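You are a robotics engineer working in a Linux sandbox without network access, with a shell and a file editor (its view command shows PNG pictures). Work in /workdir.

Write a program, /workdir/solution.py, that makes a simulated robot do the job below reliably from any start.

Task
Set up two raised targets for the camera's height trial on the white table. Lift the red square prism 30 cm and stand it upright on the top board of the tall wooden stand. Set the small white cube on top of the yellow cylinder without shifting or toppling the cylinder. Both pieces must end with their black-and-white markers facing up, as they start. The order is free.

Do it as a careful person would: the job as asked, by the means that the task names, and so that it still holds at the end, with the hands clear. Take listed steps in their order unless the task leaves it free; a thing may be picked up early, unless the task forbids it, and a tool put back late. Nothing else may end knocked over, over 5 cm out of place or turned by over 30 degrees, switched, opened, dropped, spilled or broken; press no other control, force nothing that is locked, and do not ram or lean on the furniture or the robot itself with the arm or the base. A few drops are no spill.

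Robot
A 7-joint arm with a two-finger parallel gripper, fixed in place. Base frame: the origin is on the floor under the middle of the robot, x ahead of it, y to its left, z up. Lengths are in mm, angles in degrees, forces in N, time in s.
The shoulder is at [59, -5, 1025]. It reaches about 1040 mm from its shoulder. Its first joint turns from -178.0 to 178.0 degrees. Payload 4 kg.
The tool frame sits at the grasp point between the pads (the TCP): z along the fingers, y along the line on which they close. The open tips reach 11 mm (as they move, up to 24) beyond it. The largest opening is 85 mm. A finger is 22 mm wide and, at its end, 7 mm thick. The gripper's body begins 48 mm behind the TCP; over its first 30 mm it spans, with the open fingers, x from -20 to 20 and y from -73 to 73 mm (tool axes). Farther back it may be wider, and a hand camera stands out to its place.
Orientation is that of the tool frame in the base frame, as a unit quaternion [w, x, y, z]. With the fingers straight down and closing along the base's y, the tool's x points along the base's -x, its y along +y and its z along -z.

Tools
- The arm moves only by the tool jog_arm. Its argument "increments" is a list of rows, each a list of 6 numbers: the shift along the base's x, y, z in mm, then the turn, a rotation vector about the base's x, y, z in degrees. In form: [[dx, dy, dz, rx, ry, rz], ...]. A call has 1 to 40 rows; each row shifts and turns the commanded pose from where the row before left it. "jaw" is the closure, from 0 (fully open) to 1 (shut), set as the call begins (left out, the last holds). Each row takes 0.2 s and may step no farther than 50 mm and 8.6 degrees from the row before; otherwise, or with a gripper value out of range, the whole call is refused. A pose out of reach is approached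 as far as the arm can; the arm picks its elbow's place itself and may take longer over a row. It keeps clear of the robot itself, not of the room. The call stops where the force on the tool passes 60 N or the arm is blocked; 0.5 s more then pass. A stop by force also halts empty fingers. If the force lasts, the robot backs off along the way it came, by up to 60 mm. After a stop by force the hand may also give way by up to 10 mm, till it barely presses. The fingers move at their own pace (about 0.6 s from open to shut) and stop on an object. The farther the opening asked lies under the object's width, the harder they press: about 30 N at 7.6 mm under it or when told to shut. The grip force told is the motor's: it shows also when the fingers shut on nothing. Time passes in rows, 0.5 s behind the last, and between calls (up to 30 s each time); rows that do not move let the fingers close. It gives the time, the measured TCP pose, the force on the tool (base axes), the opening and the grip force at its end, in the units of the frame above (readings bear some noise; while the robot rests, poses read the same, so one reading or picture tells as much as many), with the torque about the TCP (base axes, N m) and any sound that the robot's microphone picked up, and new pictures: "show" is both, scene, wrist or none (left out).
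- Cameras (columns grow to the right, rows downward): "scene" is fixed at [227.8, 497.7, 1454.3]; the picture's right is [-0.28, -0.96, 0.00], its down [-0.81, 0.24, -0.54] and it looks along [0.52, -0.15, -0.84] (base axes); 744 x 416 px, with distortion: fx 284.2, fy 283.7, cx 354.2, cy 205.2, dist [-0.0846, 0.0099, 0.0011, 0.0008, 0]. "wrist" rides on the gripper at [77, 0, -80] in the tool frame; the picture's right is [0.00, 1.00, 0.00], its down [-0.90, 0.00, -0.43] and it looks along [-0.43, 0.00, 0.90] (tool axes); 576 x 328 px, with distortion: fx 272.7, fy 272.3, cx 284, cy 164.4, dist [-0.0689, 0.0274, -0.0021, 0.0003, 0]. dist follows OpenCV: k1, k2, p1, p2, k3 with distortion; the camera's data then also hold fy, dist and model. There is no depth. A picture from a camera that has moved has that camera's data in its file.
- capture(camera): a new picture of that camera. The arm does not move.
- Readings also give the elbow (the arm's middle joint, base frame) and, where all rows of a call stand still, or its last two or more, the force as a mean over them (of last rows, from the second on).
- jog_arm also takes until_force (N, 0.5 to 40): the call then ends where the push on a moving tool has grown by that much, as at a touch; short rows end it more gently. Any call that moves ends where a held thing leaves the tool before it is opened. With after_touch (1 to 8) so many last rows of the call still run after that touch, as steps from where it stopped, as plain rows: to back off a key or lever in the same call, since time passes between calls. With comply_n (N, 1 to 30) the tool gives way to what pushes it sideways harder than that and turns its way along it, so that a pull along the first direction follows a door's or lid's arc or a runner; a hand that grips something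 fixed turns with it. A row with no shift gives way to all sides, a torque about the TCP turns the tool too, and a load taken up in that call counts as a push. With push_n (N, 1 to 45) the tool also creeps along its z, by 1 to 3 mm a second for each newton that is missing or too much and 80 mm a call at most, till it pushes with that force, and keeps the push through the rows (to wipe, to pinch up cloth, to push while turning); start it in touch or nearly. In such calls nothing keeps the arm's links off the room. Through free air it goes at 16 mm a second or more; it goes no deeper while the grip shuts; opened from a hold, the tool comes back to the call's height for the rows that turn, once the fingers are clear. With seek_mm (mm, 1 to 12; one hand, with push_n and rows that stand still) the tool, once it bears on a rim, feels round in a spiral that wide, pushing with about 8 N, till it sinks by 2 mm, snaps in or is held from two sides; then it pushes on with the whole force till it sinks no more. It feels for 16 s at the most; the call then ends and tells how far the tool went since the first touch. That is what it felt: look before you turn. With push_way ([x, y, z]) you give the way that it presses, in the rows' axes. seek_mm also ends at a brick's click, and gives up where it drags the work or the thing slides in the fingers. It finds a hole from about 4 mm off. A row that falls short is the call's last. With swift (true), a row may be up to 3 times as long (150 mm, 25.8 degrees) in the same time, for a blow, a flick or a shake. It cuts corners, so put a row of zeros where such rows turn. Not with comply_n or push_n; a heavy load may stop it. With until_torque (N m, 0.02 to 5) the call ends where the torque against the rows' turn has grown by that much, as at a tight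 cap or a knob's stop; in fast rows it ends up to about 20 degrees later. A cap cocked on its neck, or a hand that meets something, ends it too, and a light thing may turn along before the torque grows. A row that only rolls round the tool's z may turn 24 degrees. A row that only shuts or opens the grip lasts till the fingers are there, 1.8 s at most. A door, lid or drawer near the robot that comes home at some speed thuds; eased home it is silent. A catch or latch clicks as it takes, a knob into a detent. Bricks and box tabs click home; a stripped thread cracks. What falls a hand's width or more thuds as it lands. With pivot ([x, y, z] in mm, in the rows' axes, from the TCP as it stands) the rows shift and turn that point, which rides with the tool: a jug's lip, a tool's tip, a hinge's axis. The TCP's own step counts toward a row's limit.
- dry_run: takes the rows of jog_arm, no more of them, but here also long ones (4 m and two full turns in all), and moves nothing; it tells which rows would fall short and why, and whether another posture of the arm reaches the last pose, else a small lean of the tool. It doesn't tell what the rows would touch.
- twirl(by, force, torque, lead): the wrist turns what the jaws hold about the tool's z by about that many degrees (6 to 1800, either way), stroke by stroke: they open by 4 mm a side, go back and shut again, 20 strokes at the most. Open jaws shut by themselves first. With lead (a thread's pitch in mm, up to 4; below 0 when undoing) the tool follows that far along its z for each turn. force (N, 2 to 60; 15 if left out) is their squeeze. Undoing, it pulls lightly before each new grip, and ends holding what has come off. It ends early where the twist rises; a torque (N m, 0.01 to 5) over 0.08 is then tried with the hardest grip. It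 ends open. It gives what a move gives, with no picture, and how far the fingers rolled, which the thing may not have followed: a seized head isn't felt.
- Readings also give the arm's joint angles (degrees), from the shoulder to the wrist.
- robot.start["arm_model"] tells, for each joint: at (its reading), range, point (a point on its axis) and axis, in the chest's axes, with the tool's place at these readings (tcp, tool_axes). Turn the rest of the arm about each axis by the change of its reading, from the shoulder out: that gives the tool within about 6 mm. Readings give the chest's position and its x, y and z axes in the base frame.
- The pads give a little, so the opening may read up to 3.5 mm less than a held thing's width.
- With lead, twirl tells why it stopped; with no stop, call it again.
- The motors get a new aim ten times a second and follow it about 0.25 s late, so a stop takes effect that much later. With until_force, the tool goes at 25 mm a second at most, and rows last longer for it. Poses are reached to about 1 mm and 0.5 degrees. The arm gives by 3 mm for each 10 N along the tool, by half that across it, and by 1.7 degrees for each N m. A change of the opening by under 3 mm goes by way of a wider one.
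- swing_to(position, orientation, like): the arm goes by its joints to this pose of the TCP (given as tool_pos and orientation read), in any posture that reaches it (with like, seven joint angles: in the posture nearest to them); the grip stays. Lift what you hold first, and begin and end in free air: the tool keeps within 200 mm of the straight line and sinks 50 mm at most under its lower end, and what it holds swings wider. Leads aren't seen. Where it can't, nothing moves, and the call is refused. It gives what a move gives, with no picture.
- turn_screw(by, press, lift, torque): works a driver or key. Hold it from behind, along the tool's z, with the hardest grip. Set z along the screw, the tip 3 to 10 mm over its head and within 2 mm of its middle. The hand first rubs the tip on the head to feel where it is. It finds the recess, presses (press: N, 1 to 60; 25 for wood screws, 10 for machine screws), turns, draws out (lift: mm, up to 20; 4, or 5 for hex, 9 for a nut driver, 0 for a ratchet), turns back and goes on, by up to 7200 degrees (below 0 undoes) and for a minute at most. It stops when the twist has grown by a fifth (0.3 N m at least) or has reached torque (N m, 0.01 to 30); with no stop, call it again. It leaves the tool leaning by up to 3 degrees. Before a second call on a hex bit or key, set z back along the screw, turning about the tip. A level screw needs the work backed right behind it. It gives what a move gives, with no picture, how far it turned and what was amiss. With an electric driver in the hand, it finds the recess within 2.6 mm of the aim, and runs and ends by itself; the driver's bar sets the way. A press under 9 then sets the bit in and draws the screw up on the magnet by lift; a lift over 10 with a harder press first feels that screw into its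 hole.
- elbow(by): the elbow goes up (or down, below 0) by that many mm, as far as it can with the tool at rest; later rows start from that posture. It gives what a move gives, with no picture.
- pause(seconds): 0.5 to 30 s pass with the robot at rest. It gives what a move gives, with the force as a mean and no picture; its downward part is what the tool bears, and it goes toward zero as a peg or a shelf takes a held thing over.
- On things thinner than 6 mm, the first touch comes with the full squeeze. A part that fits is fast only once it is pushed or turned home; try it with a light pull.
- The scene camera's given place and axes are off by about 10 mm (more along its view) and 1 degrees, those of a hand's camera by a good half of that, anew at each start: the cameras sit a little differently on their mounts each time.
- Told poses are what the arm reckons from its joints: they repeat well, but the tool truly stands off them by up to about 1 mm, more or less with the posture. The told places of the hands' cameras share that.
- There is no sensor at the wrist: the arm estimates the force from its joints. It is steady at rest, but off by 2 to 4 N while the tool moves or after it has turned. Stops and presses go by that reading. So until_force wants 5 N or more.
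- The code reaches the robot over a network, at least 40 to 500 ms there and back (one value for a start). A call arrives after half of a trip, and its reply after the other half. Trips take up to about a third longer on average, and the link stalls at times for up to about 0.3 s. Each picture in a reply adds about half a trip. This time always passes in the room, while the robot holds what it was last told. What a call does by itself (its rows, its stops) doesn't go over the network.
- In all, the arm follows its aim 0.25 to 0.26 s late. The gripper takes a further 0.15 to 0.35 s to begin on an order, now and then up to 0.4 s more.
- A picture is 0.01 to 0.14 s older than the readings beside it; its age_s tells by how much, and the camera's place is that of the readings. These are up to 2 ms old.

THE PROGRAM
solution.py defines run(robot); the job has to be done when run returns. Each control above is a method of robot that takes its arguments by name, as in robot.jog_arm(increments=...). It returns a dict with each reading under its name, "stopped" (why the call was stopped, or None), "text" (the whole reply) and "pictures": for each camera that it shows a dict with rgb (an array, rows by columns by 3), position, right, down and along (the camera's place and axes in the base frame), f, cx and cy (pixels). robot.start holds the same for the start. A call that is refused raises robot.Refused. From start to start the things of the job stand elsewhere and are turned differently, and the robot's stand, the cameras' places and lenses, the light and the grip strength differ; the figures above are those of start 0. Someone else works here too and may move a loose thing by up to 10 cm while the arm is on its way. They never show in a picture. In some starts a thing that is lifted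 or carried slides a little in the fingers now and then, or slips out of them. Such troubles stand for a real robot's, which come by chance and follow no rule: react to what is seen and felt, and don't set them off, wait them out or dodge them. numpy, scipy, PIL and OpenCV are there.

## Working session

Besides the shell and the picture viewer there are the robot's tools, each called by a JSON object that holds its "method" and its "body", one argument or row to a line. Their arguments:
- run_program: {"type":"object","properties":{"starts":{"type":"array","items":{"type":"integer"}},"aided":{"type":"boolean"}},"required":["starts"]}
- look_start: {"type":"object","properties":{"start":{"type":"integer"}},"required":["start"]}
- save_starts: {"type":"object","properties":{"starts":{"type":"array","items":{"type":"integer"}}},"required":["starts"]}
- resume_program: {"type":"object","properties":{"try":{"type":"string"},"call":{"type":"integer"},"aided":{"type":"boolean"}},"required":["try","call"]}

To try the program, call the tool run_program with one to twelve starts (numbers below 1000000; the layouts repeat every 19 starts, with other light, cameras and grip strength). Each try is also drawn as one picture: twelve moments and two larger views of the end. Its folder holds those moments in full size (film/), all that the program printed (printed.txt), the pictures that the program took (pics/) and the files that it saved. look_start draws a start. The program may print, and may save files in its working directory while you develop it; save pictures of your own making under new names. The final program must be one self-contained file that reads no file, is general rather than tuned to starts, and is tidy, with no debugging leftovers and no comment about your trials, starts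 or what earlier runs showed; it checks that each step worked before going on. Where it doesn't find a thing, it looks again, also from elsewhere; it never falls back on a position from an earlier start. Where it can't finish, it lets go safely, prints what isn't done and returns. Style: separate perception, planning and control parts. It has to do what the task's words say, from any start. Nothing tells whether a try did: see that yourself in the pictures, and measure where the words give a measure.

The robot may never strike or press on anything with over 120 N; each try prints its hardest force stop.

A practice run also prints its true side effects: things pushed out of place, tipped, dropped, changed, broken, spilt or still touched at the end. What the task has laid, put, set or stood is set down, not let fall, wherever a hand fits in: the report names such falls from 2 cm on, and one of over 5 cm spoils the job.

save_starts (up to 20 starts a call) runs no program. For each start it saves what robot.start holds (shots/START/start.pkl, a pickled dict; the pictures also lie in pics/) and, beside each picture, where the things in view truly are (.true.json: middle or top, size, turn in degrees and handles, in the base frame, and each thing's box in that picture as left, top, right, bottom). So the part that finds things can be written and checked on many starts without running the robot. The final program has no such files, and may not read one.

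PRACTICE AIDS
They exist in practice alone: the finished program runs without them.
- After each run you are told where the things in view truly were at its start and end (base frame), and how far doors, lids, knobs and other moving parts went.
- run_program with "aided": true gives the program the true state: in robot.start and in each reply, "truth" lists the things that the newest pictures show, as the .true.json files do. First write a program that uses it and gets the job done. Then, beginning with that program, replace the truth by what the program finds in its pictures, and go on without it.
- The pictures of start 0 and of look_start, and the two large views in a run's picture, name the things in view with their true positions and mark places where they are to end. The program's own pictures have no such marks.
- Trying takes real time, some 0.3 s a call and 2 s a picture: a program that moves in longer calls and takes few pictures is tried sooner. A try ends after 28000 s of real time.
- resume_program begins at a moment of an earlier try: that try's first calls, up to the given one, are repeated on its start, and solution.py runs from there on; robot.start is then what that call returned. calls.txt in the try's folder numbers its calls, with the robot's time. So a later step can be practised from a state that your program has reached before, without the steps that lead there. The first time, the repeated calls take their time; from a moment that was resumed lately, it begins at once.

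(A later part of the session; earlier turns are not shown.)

View /workdir/pics/m0.png

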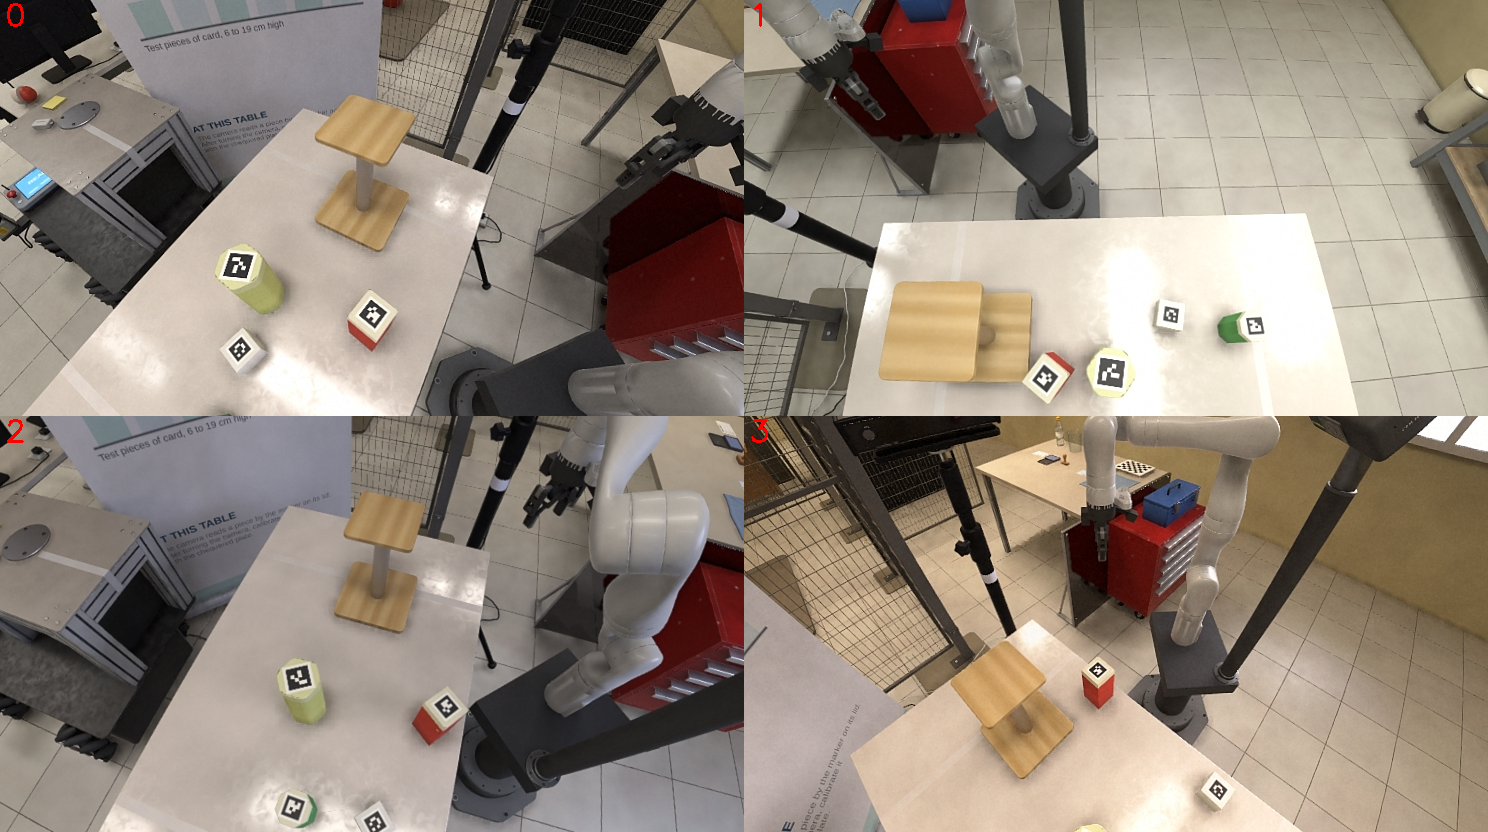

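View /workdir/pics/m1.png

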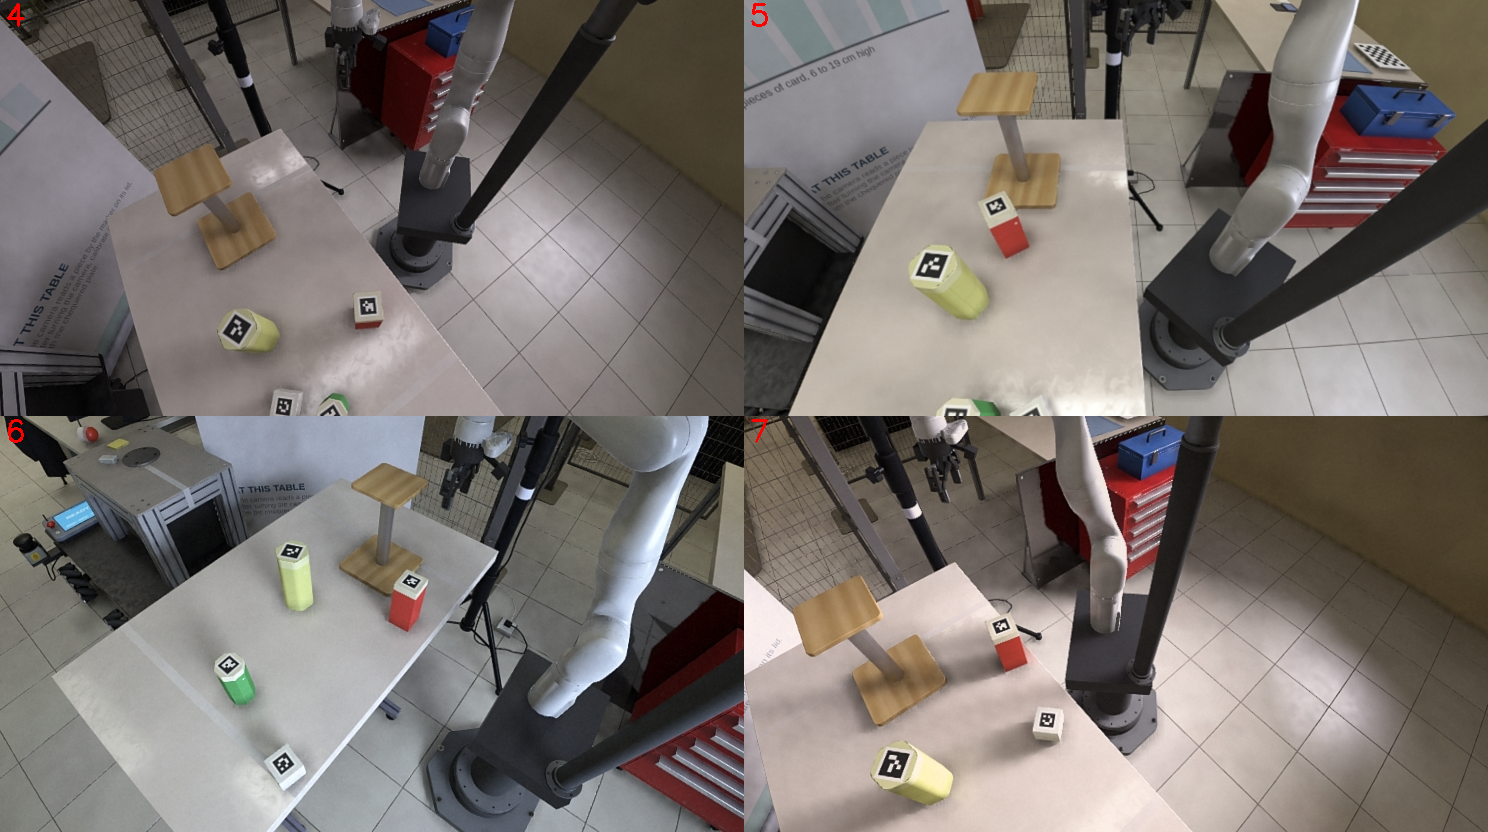

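View /workdir/pics/m2.png

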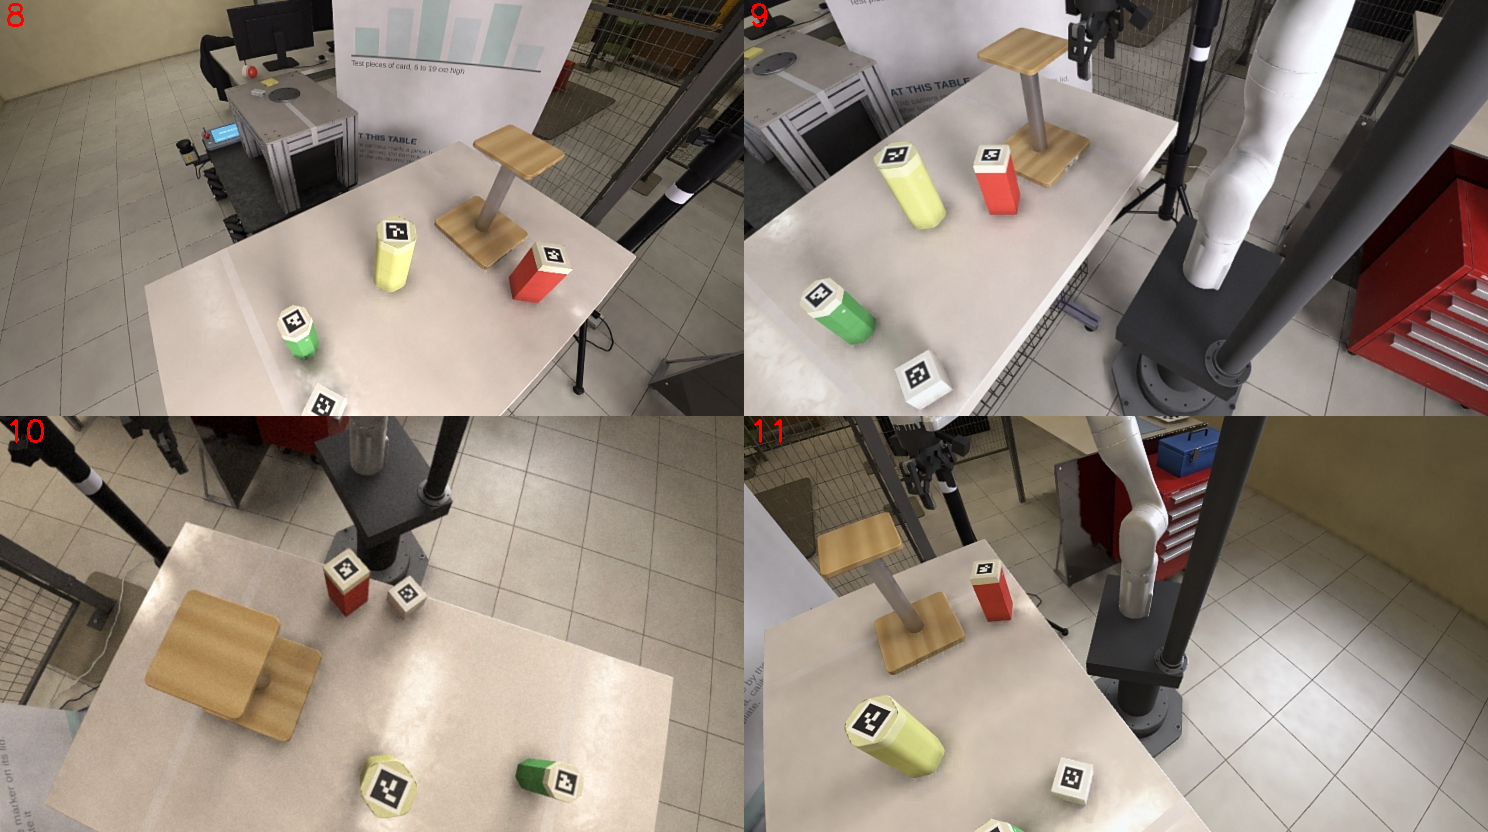

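View /workdir/pics/m3.png

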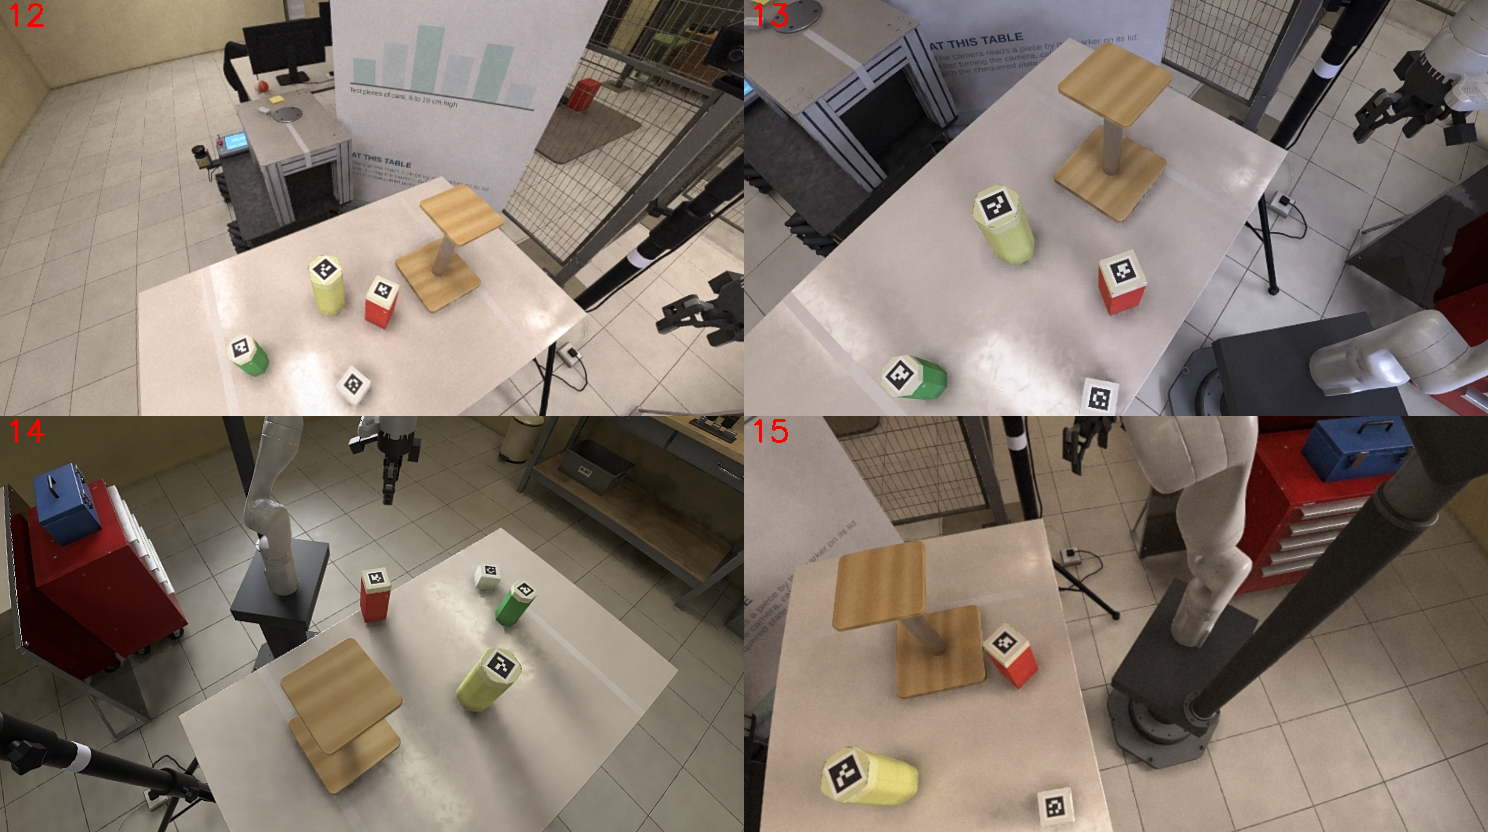

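View /workdir/pics/m4.png

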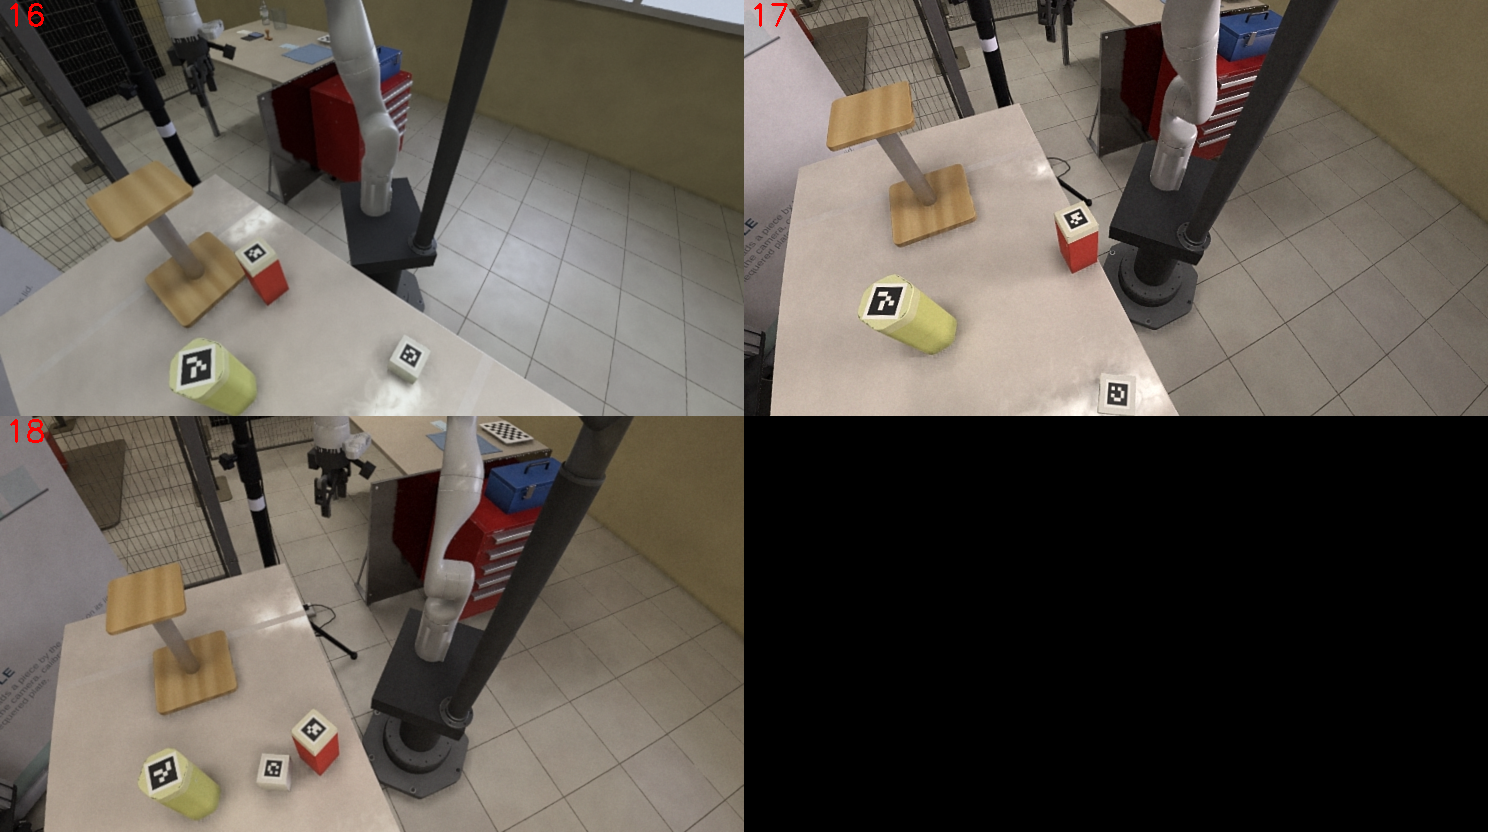

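```bash
cd /workdir; cat > ar.py <<'E'
import pickle,json,numpy as np,cv2
names=[n for n in dir(cv2.aruco) if n.startswith('DICT_') and (n.endswith('1000') or 'APRIL' in n or 'ARUCO' in n)]
for i in [1,5,10,11,13,15]:
    s=pickle.load(open(f'shots/{i}/start.pkl','rb'))
    im=cv2.resize(s['pictures']['scene']['rgb'],None,fx=3,fy=3,interpolation=cv2.INTER_CUBIC)
    for n in names:
        d=cv2.aruco.ArucoDetector(cv2.aruco.getPredefinedDictionary(getattr(cv2.aruco,n)))
        c,ids,_=d.detectMarkers(im)
        if ids is not None: print(i,n,ids.ravel(),[ (x[0].mean(0)/3).round() for x in c])
s=pickle.load(open(f'shots/10/start.pkl','rb'))
a=s['pictures']['scene']['rgb'][:,:,::-1]
cr=[a[120:210,310:400],a[135:225,365:455],a[326:416,345:435],a[320:410,505:595]]
cv2.imwrite('pics/z.png',cv2.resize(np.hstack(cr),None,fx=4,fy=4,interpolation=cv2.INTER_CUBIC))
for i in range(19):
    t=json.load(open(f'shots/{i}/pics/000_scene.true.json'))['things']
    print(i,[(x['name'][:8],x.get('centre',x.get('top')),x.get('yaw')) for x in t if x['name'][:4]!='tall'])
E
python3 ar.py
```

```text
1 DICT_ARUCO_MIP_36H12 [106] [array([427., 314.], dtype=float32)]
1 DICT_ARUCO_MIP_36h12 [106] [array([427., 314.], dtype=float32)]
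11 DICT_ARUCO_MIP_36H12 [224] [array([241., 152.], dtype=float32)]
11 DICT_ARUCO_MIP_36h12 [224] [array([241., 152.], dtype=float32)]
13 DICT_ARUCO_MIP_36H12 [224] [array([379., 271.], dtype=float32)]
13 DICT_ARUCO_MIP_36h12 [224] [array([379., 271.], dtype=float32)]
0 [('red squa', [337.0, 433.0, 880.0], 34.0), ('top of t', [641.0, 349.0, 1100.0], -45.0), ('white ma', [364.0, 694.0, 830.0], 30.0), ('yellow c', [477.0, 639.0, 896.0], 40.0), ('upper cl', [802.0, -111.0, 1109.0], None)]
1 [('red squa', [481.0, 624.0, 880.0], -172.0), ('top of t', [537.0, 453.0, 1100.0], -45.0), ('white ma', [210.0, 729.0, 830.0], -58.0), ('yellow c', [388.0, 702.0, 896.0], 7.0), ('upper cl', [731.0, -40.0, 1109.0], None)]
2 [('red squa', [156.0, 379.0, 880.0], -173.0), ('top of t', [540.0, 309.0, 1100.0], -45.0), ('white ma', [40.0, 597.0, 830.0], 3.0), ('yellow c', [331.0, 615.0, 896.0], -130.0), ('upper cl', [696.0, -146.0, 1109.0], None)]
3 [('red squa', [396.0, 257.0, 880.0], -48.0), ('top of t', [607.0, 352.0, 1100.0], -45.0), ('white ma', [122.0, 545.0, 830.0], -49.0), ('yellow c', [425.0, 647.0, 896.0], 127.0), ('upper cl', [802.0, -111.0, 1109.0], None)]
4 [('red squa', [225.0, 532.0, 880.0], 15.0), ('top of t', [673.0, 348.0, 1100.0], -45.0), ('white ma', [377.0, 771.0, 830.0], -176.0), ('yellow c', [487.0, 634.0, 896.0], -45.0)]
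5 [('red squa', [463.0, 385.0, 880.0], -104.0), ('top of t', [609.0, 240.0, 1100.0], -45.0), ('white ma', [129.0, 578.0, 830.0], 75.0), ('yellow c', [411.0, 544.0, 896.0], 102.0), ('upper cl', [767.0, -217.0, 1109.0], None)]
6 [('red squa', [489.0, 59.0, 880.0], 94.0), ('top of t', [667.0, -80.0, 1100.0], -90.0), ('white ma', [453.0, 564.0, 830.0], -11.0), ('yellow c', [769.0, 193.0, 896.0], -95.0)]
7 [('red squa', [307.0, 192.0, 880.0], 31.0), ('top of t', [605.0, 280.0, 1100.0], -45.0), ('white ma', [176.0, 378.0, 830.0], 179.0), ('yellow c', [420.0, 532.0, 896.0], -30.0), ('upper cl', [767.0, -217.0, 1109.0], None)]
8 [('red squa', [467.0, 300.0, 880.0], 0.0), ('top of t', [647.0, 392.0, 1100.0], -45.0), ('white ma', [125.0, 723.0, 830.0], -103.0), ('yellow c', [443.0, 640.0, 896.0], 71.0), ('upper cl', [802.0, -111.0, 1109.0], None)]
9 [('red squa', [525.0, 113.0, 880.0], 122.0), ('top of t', [565.0, -80.0, 1100.0], -90.0), ('white ma', [373.0, 496.0, 830.0], -24.0), ('yellow c', [662.0, 234.0, 896.0], -80.0)]
10 [('red squa', [290.0, 366.0, 880.0], -78.0), ('top of t', [533.0, 457.0, 1100.0], -45.0), ('white ma', [180.0, 431.0, 830.0], -169.0), ('yellow c', [392.0, 735.0, 896.0], 101.0), ('upper cl', [731.0, -40.0, 1109.0], None), ('black tr', [755.0, -167.0, 693.0], -45.0)]
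11 [('red squa', [416.0, 136.0, 880.0], -74.0), ('top of t', [610.0, 238.0, 1100.0], -45.0), ('white ma', [121.0, 524.0, 830.0], 177.0), ('yellow c', [435.0, 532.0, 896.0], 145.0)]
12 [('red squa', [390.0, 530.0, 880.0], -100.0), ('top of t', [573.0, 390.0, 1100.0], -45.0), ('white ma', [189.0, 542.0, 830.0], 69.0), ('yellow c', [385.0, 677.0, 896.0], -144.0), ('upper cl', [731.0, -111.0, 1109.0], None)]
13 [('red squa', [269.0, 415.0, 880.0], -168.0), ('top of t', [566.0, 382.0, 1100.0], -45.0), ('white ma', [83.0, 483.0, 830.0], 72.0), ('yellow c', [409.0, 617.0, 896.0], -9.0), ('upper cl', [731.0, -111.0, 1109.0], None)]
14 [('red squa', [367.0, -101.0, 880.0], 21.0), ('top of t', [348.0, -461.0, 1100.0], -135.0), ('white ma', [701.0, 76.0, 830.0], -89.0), ('yellow c', [656.0, -313.0, 896.0], 120.0)]
15 [('red squa', [343.0, 332.0, 880.0], 82.0), ('top of t', [528.0, 391.0, 1100.0], -45.0), ('white ma', [109.0, 520.0, 830.0], -49.0), ('yellow c', [407.0, 660.0, 896.0], 130.0), ('upper cl', [731.0, -111.0, 1109.0], None)]
16 [('red squa', [374.0, 295.0, 880.0], 37.0), ('top of t', [563.0, 238.0, 1100.0], -45.0), ('white ma', [88.0, 503.0, 830.0], -131.0), ('yellow c', [436.0, 513.0, 896.0], -20.0), ('upper cl', [767.0, -217.0, 1109.0], None), ('camera s', [751.0, -283.0, 1404.0], None)]
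17 [('red squa', [194.0, 355.0, 880.0], 138.0), ('top of t', [606.0, 351.0, 1100.0], -45.0), ('white ma', [27.0, 594.0, 830.0], -165.0), ('yellow c', [400.0, 615.0, 896.0], -6.0), ('upper cl', [767.0, -146.0, 1109.0], None)]
18 [('red squa', [211.0, 424.0, 880.0], 72.0), ('top of t', [611.0, 356.0, 1100.0], -45.0), ('white ma', [275.0, 500.0, 830.0], 20.0), ('yellow c', [404.0, 607.0, 896.0], -68.0), ('upper cl', [767.0, -146.0, 1109.0], None)]
```

View /workdir/pics/z.png

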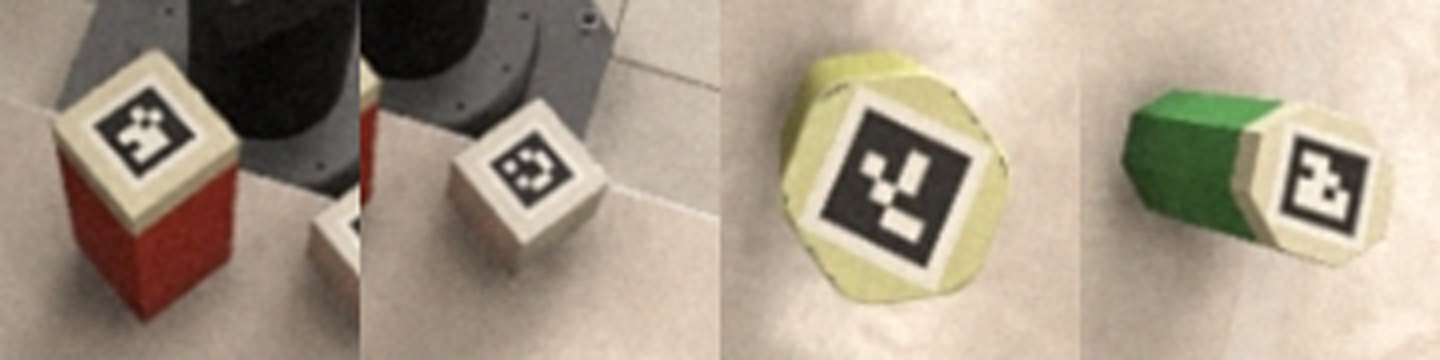

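```bash
cd /workdir; cat > solution.py <<'E'
import numpy as np, pickle
from scipy.spatial.transform import Rotation as Rot
def pose(r):
    q=r['orientation']; return np.array(r['tool_pos'],float), Rot.from_quat([q[1],q[2],q[3],q[0]]).as_matrix()
def orient(az,pitch):
    a,p=np.radians([az,pitch]); d=np.array([np.cos(a),np.sin(a),0]); up=np.array([0,0,1.])
    z=np.sin(p)*d-np.cos(p)*up; x=np.cos(p)*d+np.sin(p)*up
    return np.column_stack([x,np.cross(z,x),z])
def run(robot):
    st={'r':robot.start}; log=[robot.start]
    def go(p,R,show='none',**k):
        p0,R0=pose(st['r']); dp=p-p0; w=np.degrees(Rot.from_matrix(R@R0.T).as_rotvec())
        n=int(max(1,np.ceil(np.linalg.norm(dp)/40),np.ceil(np.linalg.norm(w)/8)))
        rows=[[*map(float,dp/n),*map(float,w/n)]]*n
        st['r']=r=robot.jog_arm(increments=rows,show=show,**k); log.append(r)
        print(p.round(1),r['tool_pos'],r['joint angles'],r['elbow'],r['stopped'],r['clock'])
        return r
    p,R=pose(robot.start)
    go(np.array([380,p[1],1250.]),Rot.from_euler('z',90,degrees=True).as_matrix()@R)
    r=go(np.array([480,0,1250.]),orient(0,45),'both'); print(r['text']); print(r.keys())
    print(robot.dry_run(increments=[[500,0,0,0,0,0],[300,0,0,0,0,0]]))
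    for az in (20,40,60,80):
        a=np.radians(az)
        go(np.array([60+420*np.cos(a),420*np.sin(a),1250.]),orient(az,45),'both')
    T={t['name']:t for t in robot.start['truth']} if isinstance(robot.start['truth'],list) else {t['name']:t for t in robot.start['truth']['things']}
    for n in ('white marker cube','yellow cylinder','red square prism'):
        t=T[n]; c=np.array(t['centre']); c[2]=t['foot_top_z'][1]
        az=np.degrees(np.arctan2(c[1],c[0]-60)); R=orient(az,45)
        q=c-R[:,2]*90; 
        go(np.array([q[0],q[1],1150.]),R)
        if n[0]=='w': q[2]=1060
        go(q,R,'both')
        go(np.array([q[0],q[1],1150.]),R)
    pickle.dump(log,open('log.pkl','wb'))
E
```

```text
(no output)
```

{"method": "run_program", "body": {
  "starts": [0],
  "aided": true
}}

```text
start 0: the program ran to its end; ended at 28 s after 16 calls; force stops 0; side effects: none; picture: runs/002_start0/film.png
truly, at the start (base frame, mm): red square prism middle [337.0, 433.0, 880.0], turned 34.0 degrees; top of the tall wooden stand top [641.0, 349.0, 1100.0], turned -45.0 degrees; white marker cube middle [364.0, 694.0, 830.0], turned 30.0 degrees; yellow cylinder middle [477.0, 639.0, 896.0], turned 40.0 degrees; upper clamp knob middle [802.0, -111.0, 1109.0], turned to 0.0 degrees (shut 0.0, open 180.0)
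truly, at the end (base frame, mm): red square prism middle [337.0, 433.0, 880.0], turned 34.0 degrees; top of the tall wooden stand top [641.0, 349.0, 1100.0], turned -45.0 degrees; white marker cube middle [364.0, 694.0, 830.0], turned 30.0 degrees; yellow cylinder middle [477.0, 639.0, 896.0], turned 40.0 degrees; tall wooden stand middle [641.0, 349.0, 950.0], turned -45.0 degrees
truly, parts that move: upper clamp knob turns from 0 (shut) to 180 (open) degrees: 0 at the start, 0 to 0 on the way, 0 at the end
ulder); short by 112.0 mm and 0.0 degrees; no clear posture reaches the last pose from here)', 'truth': [{'name': 'red square prism', 'centre': [337.0, 433.0, 880.0], 'size': [64.0, 64.0, 160.0], 'yaw': 34.0, 'tilt': 0, 'foot_top_z': [800.0, 960.0]}, {'name': 'top of the tall wooden stand', 'top': [641.0, 349.0, 1100.0], 'size': [130.0, 130.0], 'yaw': -45.0}, {'name': 'white marker cube', 'centre': [364.0, 694.0, 830.0], 'size': [60.0, 60.0, 60.0], 'yaw': 30.0, 'tilt': 0, 'foot_top_z': [800.0, 860.0]}, {'name': 'yellow cylinder', 'centre': [477.0, 639.0, 896.0], 'size': [87.0, 81.0, 192.0], 'yaw': 40.0, 'tilt': 0, 'foot_top_z': [800.0, 992.0]}, {'name': 'upper clamp knob', 'centre': [802.0, -111.0, 1109.0], 'handles': [[803.0, -106.0, 1109.0]], 'moves': 'turns', 'axis': [0.24, 0.97, 0.0], 'pivot': [795.0, -141.0, 1109.0], 'now': 0.0, 'shut_open': [0.0, 180.0]}], 'pictures': {}}
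[ 454.7  143.6 1250. ] [454.4, 144.4, 1250.0] [13.3, -15.1, -4.6, 97.9, -2.7, 52.4, 2.6] [-45.7, -29.9, 1431.2] None 8.2
[ 381.7  270.  1250. ] [381.6, 269.3, 1249.8] [22.5, -15.4, -10.8, 97.9, -9.0, 52.7, 8.2] [-42.0, -48.0, 1430.0] None 9.9
[ 270.   363.7 1250. ] [270.0, 363.6, 1251.2] [31.6, -15.9, -17.8, 97.5, -14.1, 53.6, 13.2] [-37.0, -65.9, 1428.9] None 11.5
[ 132.9  413.6 1250. ] [132.9, 413.7, 1249.3] [41.0, -17.2, -23.8, 98.1, -20.2, 54.2, 18.5] [-32.1, -88.1, 1425.8] None 13.1
[ 338.5  635.7 1150. ] [338.9, 636.2, 1149.8] [50.2, 25.4, -26.0, 73.8, 20.8, 39.2, -13.9] [179.1, 133.1, 1405.9] None 15.6
[ 338.5  635.7 1060. ] [338.3, 634.8, 1060.6] [53.0, 27.6, -20.1, 86.9, 25.6, 22.8, -20.3] [181.0, 151.2, 1399.1] None 16.9
[ 338.5  635.7 1150. ] [338.5, 635.9, 1149.7] [50.5, 25.2, -25.4, 74.1, 20.6, 38.9, -14.3] [176.8, 133.0, 1406.9] None 18.2
[ 442.2  585.7 1150. ] [442.7, 586.4, 1150.2] [42.6, 25.7, -23.1, 72.9, 18.4, 38.9, -12.3] [197.0, 117.9, 1405.0] None 19.5
[ 442.2  585.7 1055.6] [441.5, 585.4, 1055.7] [45.3, 28.4, -17.7, 85.7, 22.7, 23.1, -18.1] [204.0, 137.1, 1396.1] None 20.8
[ 442.2  585.7 1150. ] [442.9, 585.9, 1149.9] [42.9, 25.4, -22.5, 73.5, 18.4, 38.3, -12.5] [195.2, 117.0, 1405.9] None 22.2
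[ 302.7  379.4 1150. ] [302.1, 379.5, 1149.8] [28.5, -10.7, -22.9, 112.6, -13.3, 32.8, 12.7] [-8.1, -43.9, 1438.0] None 24.4
[ 302.7  379.4 1023.6] [303.0, 379.2, 1023.3] [30.6, -0.5, -25.7, 130.8, -12.5, 4.7, 13.4] [57.0, -7.8, 1446.1] None 26.0
[ 302.7  379.4 1150. ] [303.4, 379.8, 1151.4] [29.4, -10.5, -21.4, 112.2, -14.6, 33.4, 14.4] [-6.0, -44.0, 1438.0] None 27.9
```

View /workdir/runs/002_start0/film.png

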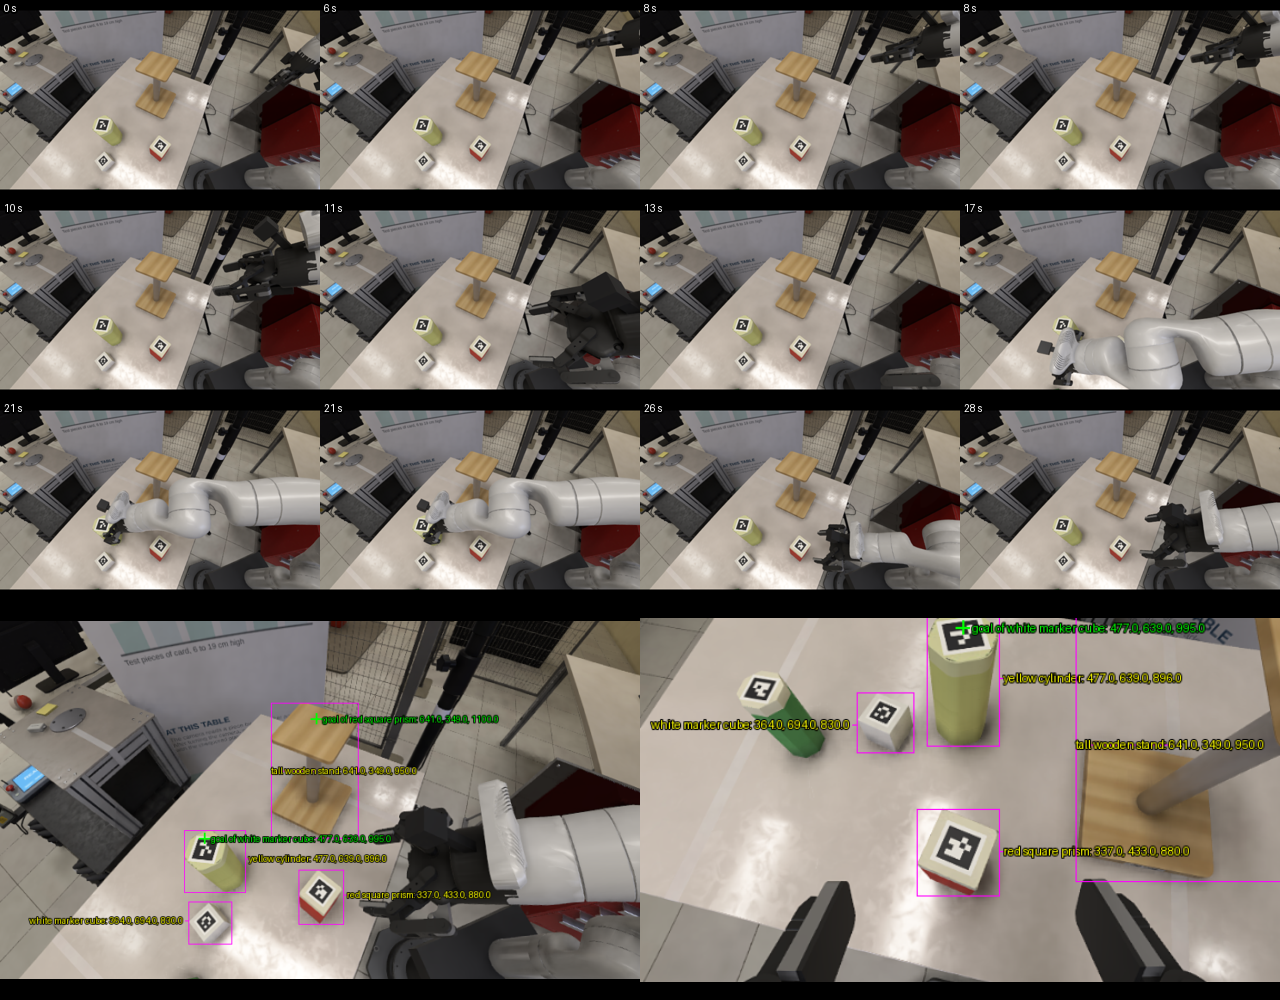

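```bash
cd /workdir/runs/002_start0; ls . pics film; cut -c1-900 printed.txt | head -22; head -5 calls.txt | cut -c1-300; cd /workdir; cat > mont.py <<'E'
import sys,cv2,numpy as np
out=sys.argv[1]; cols=int(sys.argv[2]); sc=float(sys.argv[3]); fs=sys.argv[4:]
ims=[cv2.imread(f) for f in fs]; h,w=ims[0].shape[:2]; w=int(w*sc); h=int(h*sc)
ims=[cv2.resize(i,(w,h),interpolation=cv2.INTER_AREA if sc<1 else cv2.INTER_CUBIC) for i in ims]
for i,f in zip(ims,fs): cv2.putText(i,f.split('/')[-1][:-4],(3,14),0,.5,(0,0,255),1)
while len(ims)%cols: ims.append(ims[0]*0)
cv2.imwrite(out,np.vstack([np.hstack(ims[k:k+cols]) for k in range(0,len(ims),cols)]))
E
python3 mont.py pics/w.png 3 0.9 runs/002_start0/pics/*wrist.png
```

```text
.:
calls.txt
film
film.png
log.pkl
pics
printed.txt
solution.py

film:
00_0s.png
01_6s.png
02_8s.png
03_8s.png
04_10s.png
05_11s.png
06_13s.png
07_17s.png
08_21s.png
09_21s.png
10_26s.png
11_28s.png

pics:
000_scene.json
000_scene.png
000_wrist.json
000_wrist.png
002_scene.json
002_scene.png
002_wrist.json
002_wrist.png
004_scene.json
004_scene.png
004_wrist.json
004_wrist.png
005_scene.json
005_scene.png
005_wrist.json
005_wrist.png
006_scene.json
006_scene.png
006_wrist.json
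006_wrist.png
007_scene.json
007_scene.png
007_wrist.json
007_wrist.png
009_scene.json
009_scene.png
009_wrist.json
009_wrist.png
012_scene.json
012_scene.png
012_wrist.json
012_wrist.png
015_scene.json
015_scene.png
015_wrist.json
015_wrist.png
[ 380.   -48.9 1250. ] [379.8, -48.1, 1249.5] [-11.6, 4.1, -3.1, 64.5, 0.2, 111.1, -81.4] [88.1, -11.0, 1444.0] None 3.0
[ 480.    0. 1250.] [479.7, -0.8, 1249.3] [4.5, -15.7, 3.4, 98.9, 1.8, 51.5, -1.2] [-53.1, -14.0, 1430.0] None 6.2
clock: 6.2
tool_pos: [479.7, -0.8, 1249.3]
orientation: [-0.001, 0.923, 0.002, 0.385]
wrist_force: [0.8, 0.7, -2.2]
ft_torque: [0.52, -0.14, 0.12]
finger_gap: 85.2
grasp_force: 0.1
joint angles: [4.5, -15.7, 3.4, 98.9, 1.8, 51.5, -1.2]
elbow: [-53.1, -14.0, 1430.0]
joints allow a turn about the tool's z of: [160.0, -230.0]
chest position: [0.1, 0.0, 1024.8]
chest axes: [[1.0, 0.0, 0.0], [0.0, 1.0, 0.0], [0.0, 0.0, 1.0]]
dict_keys(['stopped', 'text', 'clock', 'tool_pos', 'orientation', 'wrist_force', 'ft_torque', 'finger_gap', 'grasp_force', 'joint angles', 'elbow', "joints allow a turn about the tool's z of", 'chest position', 'chest axes', 'truth', 'pictures'])
{'stopped': None, 'text': 'would fall short: row 1, 2 (row 1: joint 4 at its end (1 is at the shoulder); short by 112.0 mm and 0.0 degrees; no clear posture reaches the last pose from here)', 'would fall short': 'row 1, 2 (row 1: joint 4 at its end (1 is at the shoulder); short by 112.0 mm and 0.0 degrees; no clear posture reaches the last pose from here)', 'truth': [{'name': 'red square prism', 'centre': [337.0, 433.0, 880.0], 'size': [64.0, 64.0, 160.0], 'yaw': 34.0, 'tilt': 0, 'foot_top_z': [800.0, 960.0]}, {'name': 'top of the tall wooden stand', 'top': [641.0, 349.0, 1100.0], 'size': [130.0, 130.0], 'yaw': -45.0}, {'name': 'white marker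 cube', 'centre': [364.0, 694.0, 830.0], 'size': [60.0, 60.0, 60.0], 'yaw': 30.0, 'tilt': 0, 'foot_top_z': [800.0, 860.0]}, {'name': 'yellow cylinder', 'centre': [477.0, 639.0, 896.0], 'size': [87.0, 81.0, 192.0], 'yaw': 40.0, 'tilt': 0, 'foot_top_z':
[ 454.7  143.6 1250. ] [454.4, 144.4, 1250.0] [13.3, -15.1, -4.6, 97.9, -2.7, 52.4, 2.6] [-45.7, -29.9, 1431.2] None 8.2
[ 381.7  270.  1250. ] [381.6, 269.3, 1249.8] [22.5, -15.4, -10.8, 97.9, -9.0, 52.7, 8.2] [-42.0, -48.0, 1430.0] None 9.9
[ 270.   363.7 1250. ] [270.0, 363.6, 1251.2] [31.6, -15.9, -17.8, 97.5, -14.1, 53.6, 13.2] [-37.0, -65.9, 1428.9] None 11.5
[ 132.9  413.6 1250. ] [132.9, 413.7, 1249.3] [41.0, -17.2, -23.8, 98.1, -20.2, 54.2, 18.5] [-32.1, -88.1, 1425.8] None 13.1
[ 338.5  635.7 1150. ] [338.9, 636.2, 1149.8] [50.2, 25.4, -26.0, 73.8, 20.8, 39.2, -13.9] [179.1, 133.1, 1405.9] None 15.6
[ 338.5  635.7 1060. ] [338.3, 634.8, 1060.6] [53.0, 27.6, -20.1, 86.9, 25.6, 22.8, -20.3] [181.0, 151.2, 1399.1] None 16.9
1 3.0 s jog_arm
2 6.2 s jog_arm
3 6.6 s dry_run
4 8.2 s jog_arm
5 9.9 s jog_arm
```

View /workdir/pics/w.png

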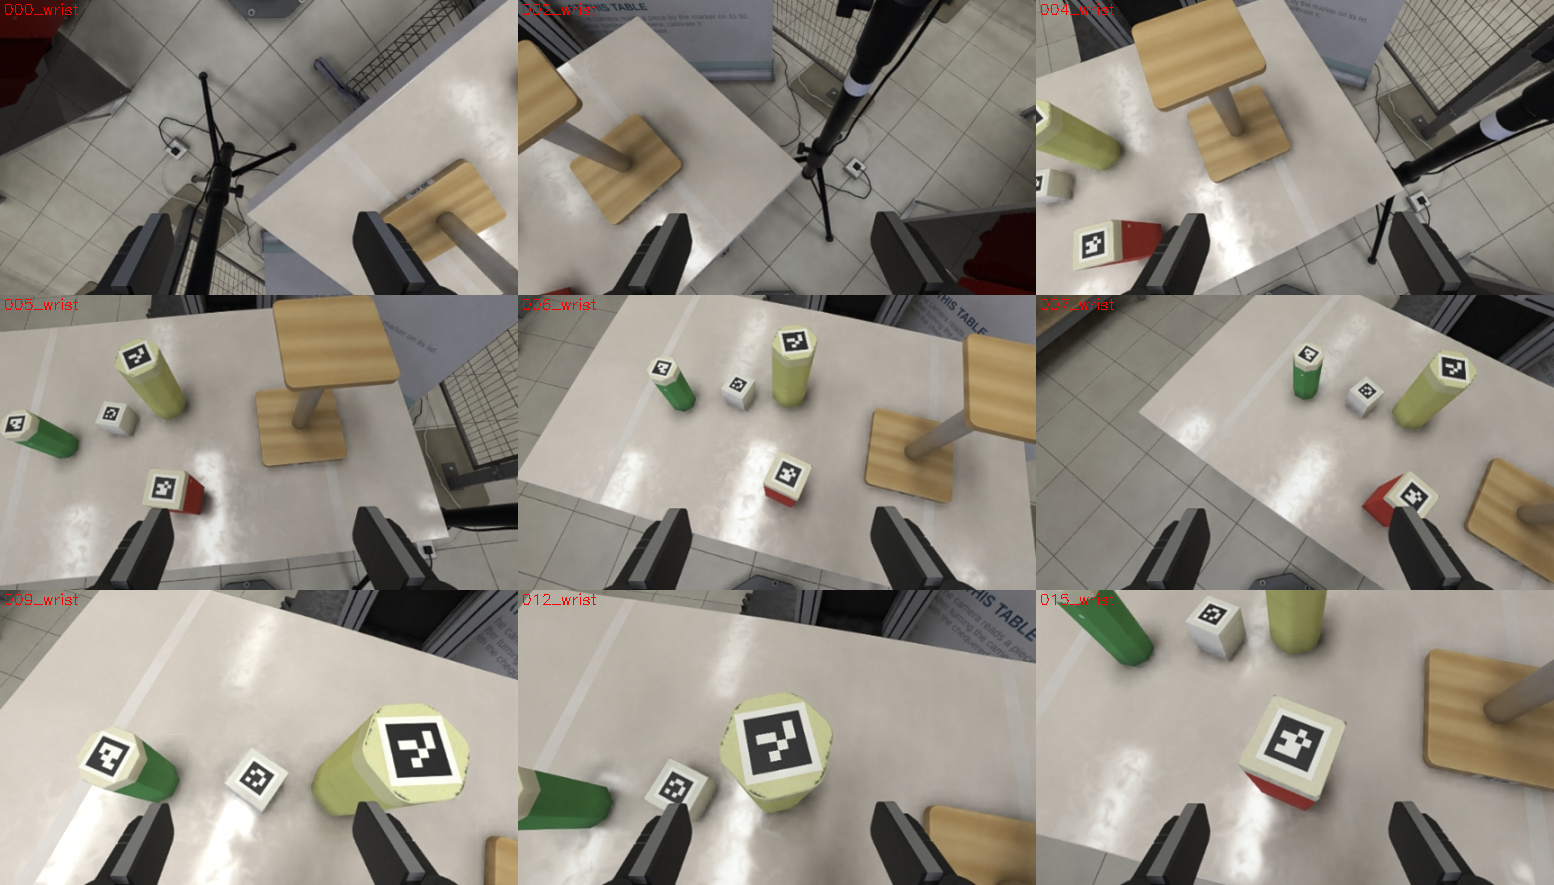

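```bash
cd /workdir; cat > geo.py <<'E'
import pickle,numpy as np,cv2
def K(p): return np.array([[p['f'],0,p['cx']],[0,p['fy'],p['cy']],[0,0,1.]])
def RC(p): return np.column_stack([p['right'],p['down'],p['along']])
def proj(p,X):
    X=np.atleast_2d(np.array(X,float)); c=(X-p['position'])@RC(p)
    return cv2.projectPoints(c,np.zeros(3),np.zeros(3),K(p),np.array(p['dist'],float))[0][:,0]
def rays(p,uv):
    n=cv2.undistortPoints(np.array(uv,float).reshape(-1,1,2),K(p),np.array(p['dist'],float))[:,0]
    return np.c_[n,np.ones(len(n))]@RC(p).T
def plane(p,uv,z):
    d=rays(p,uv); return p['position']+d*((z-p['position'][2])/d[:,2])[:,None]
def ortho(p,c,yaw,half,res):
    g=np.arange(-half,half,res)+res/2; u,v=np.meshgrid(g,-g); a=np.radians(yaw)
    X=np.stack([c[0]+u*np.cos(a)-v*np.sin(a),c[1]+u*np.sin(a)+v*np.cos(a),u*0+c[2]],-1)
    uv=proj(p,X.reshape(-1,3)).reshape(len(g),len(g),2).astype(np.float32)
    return cv2.remap(p['rgb'],uv[...,0],uv[...,1],cv2.INTER_CUBIC)
E
python3 -c "
from geo import *
L=pickle.load(open('runs/002_start0/log.pkl','rb'))
P=[r['pictures']['wrist'] for r in L if r['pictures']]
print(len(P))
a=[ortho(P[8],[337,433,960],34,50,.25),ortho(P[6],[364,694,860],30,50,.25),ortho(P[7],[477,639,992],40,50,.25),ortho(P[2],[641,349,1100],-45,100,.5)]
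g=plane(P[6],[[120,180]],960)[0]; print(g)
b=[ortho(P[6],g,0,50,.25),ortho(P[3],[641,349,1100],-45,100,.5),ortho(P[3],[641,349,815],-45,100,.5),ortho(P[4],[641,349,815],-45,100,.5)]
im=np.vstack([np.hstack(a),np.hstack(b)])[:,:,::-1].copy()
for k in range(0,1600,40): im[::4,k]=(255,0,0)
for k in range(0,800,40): im[k,::4]=(255,0,0)
cv2.imwrite('pics/o.png',im)
S=[pickle.load(open(f'shots/{i}/start.pkl','rb'))['pictures']['scene'] for i in range(19)]
def tri(obs):
    A=np.zeros((3,3));b=np.zeros(3)
    for p,uv in obs:
        d=rays(p,[uv])[0];d/=np.linalg.norm(d);M=np.eye(3)-np.outer(d,d);A+=M;b+=M@p['position']
    return np.linalg.solve(A,b)
print('mast foot',tri([(S[1],(1083-744,135)),(S[3],(1226-744,672-416)),(S[4],(463,222)),(S[7],(1142-744,672-416)),(S[10],(435,495-416)),(S[18],(455,712-416))]))
print('mast collar',tri([(S[3],(1342-744,487-416)),(S[4],(597,33)),(S[18],(583,475-416)),(S[15],(1405-744,510-416))]))
"
```

```text
9
[237.54340837 744.69659208 960.        ]
mast foot [-39.45076734 190.74117931 800.23404547]
mast collar [ -42.06652331  197.2566882  1420.7088209 ]
```

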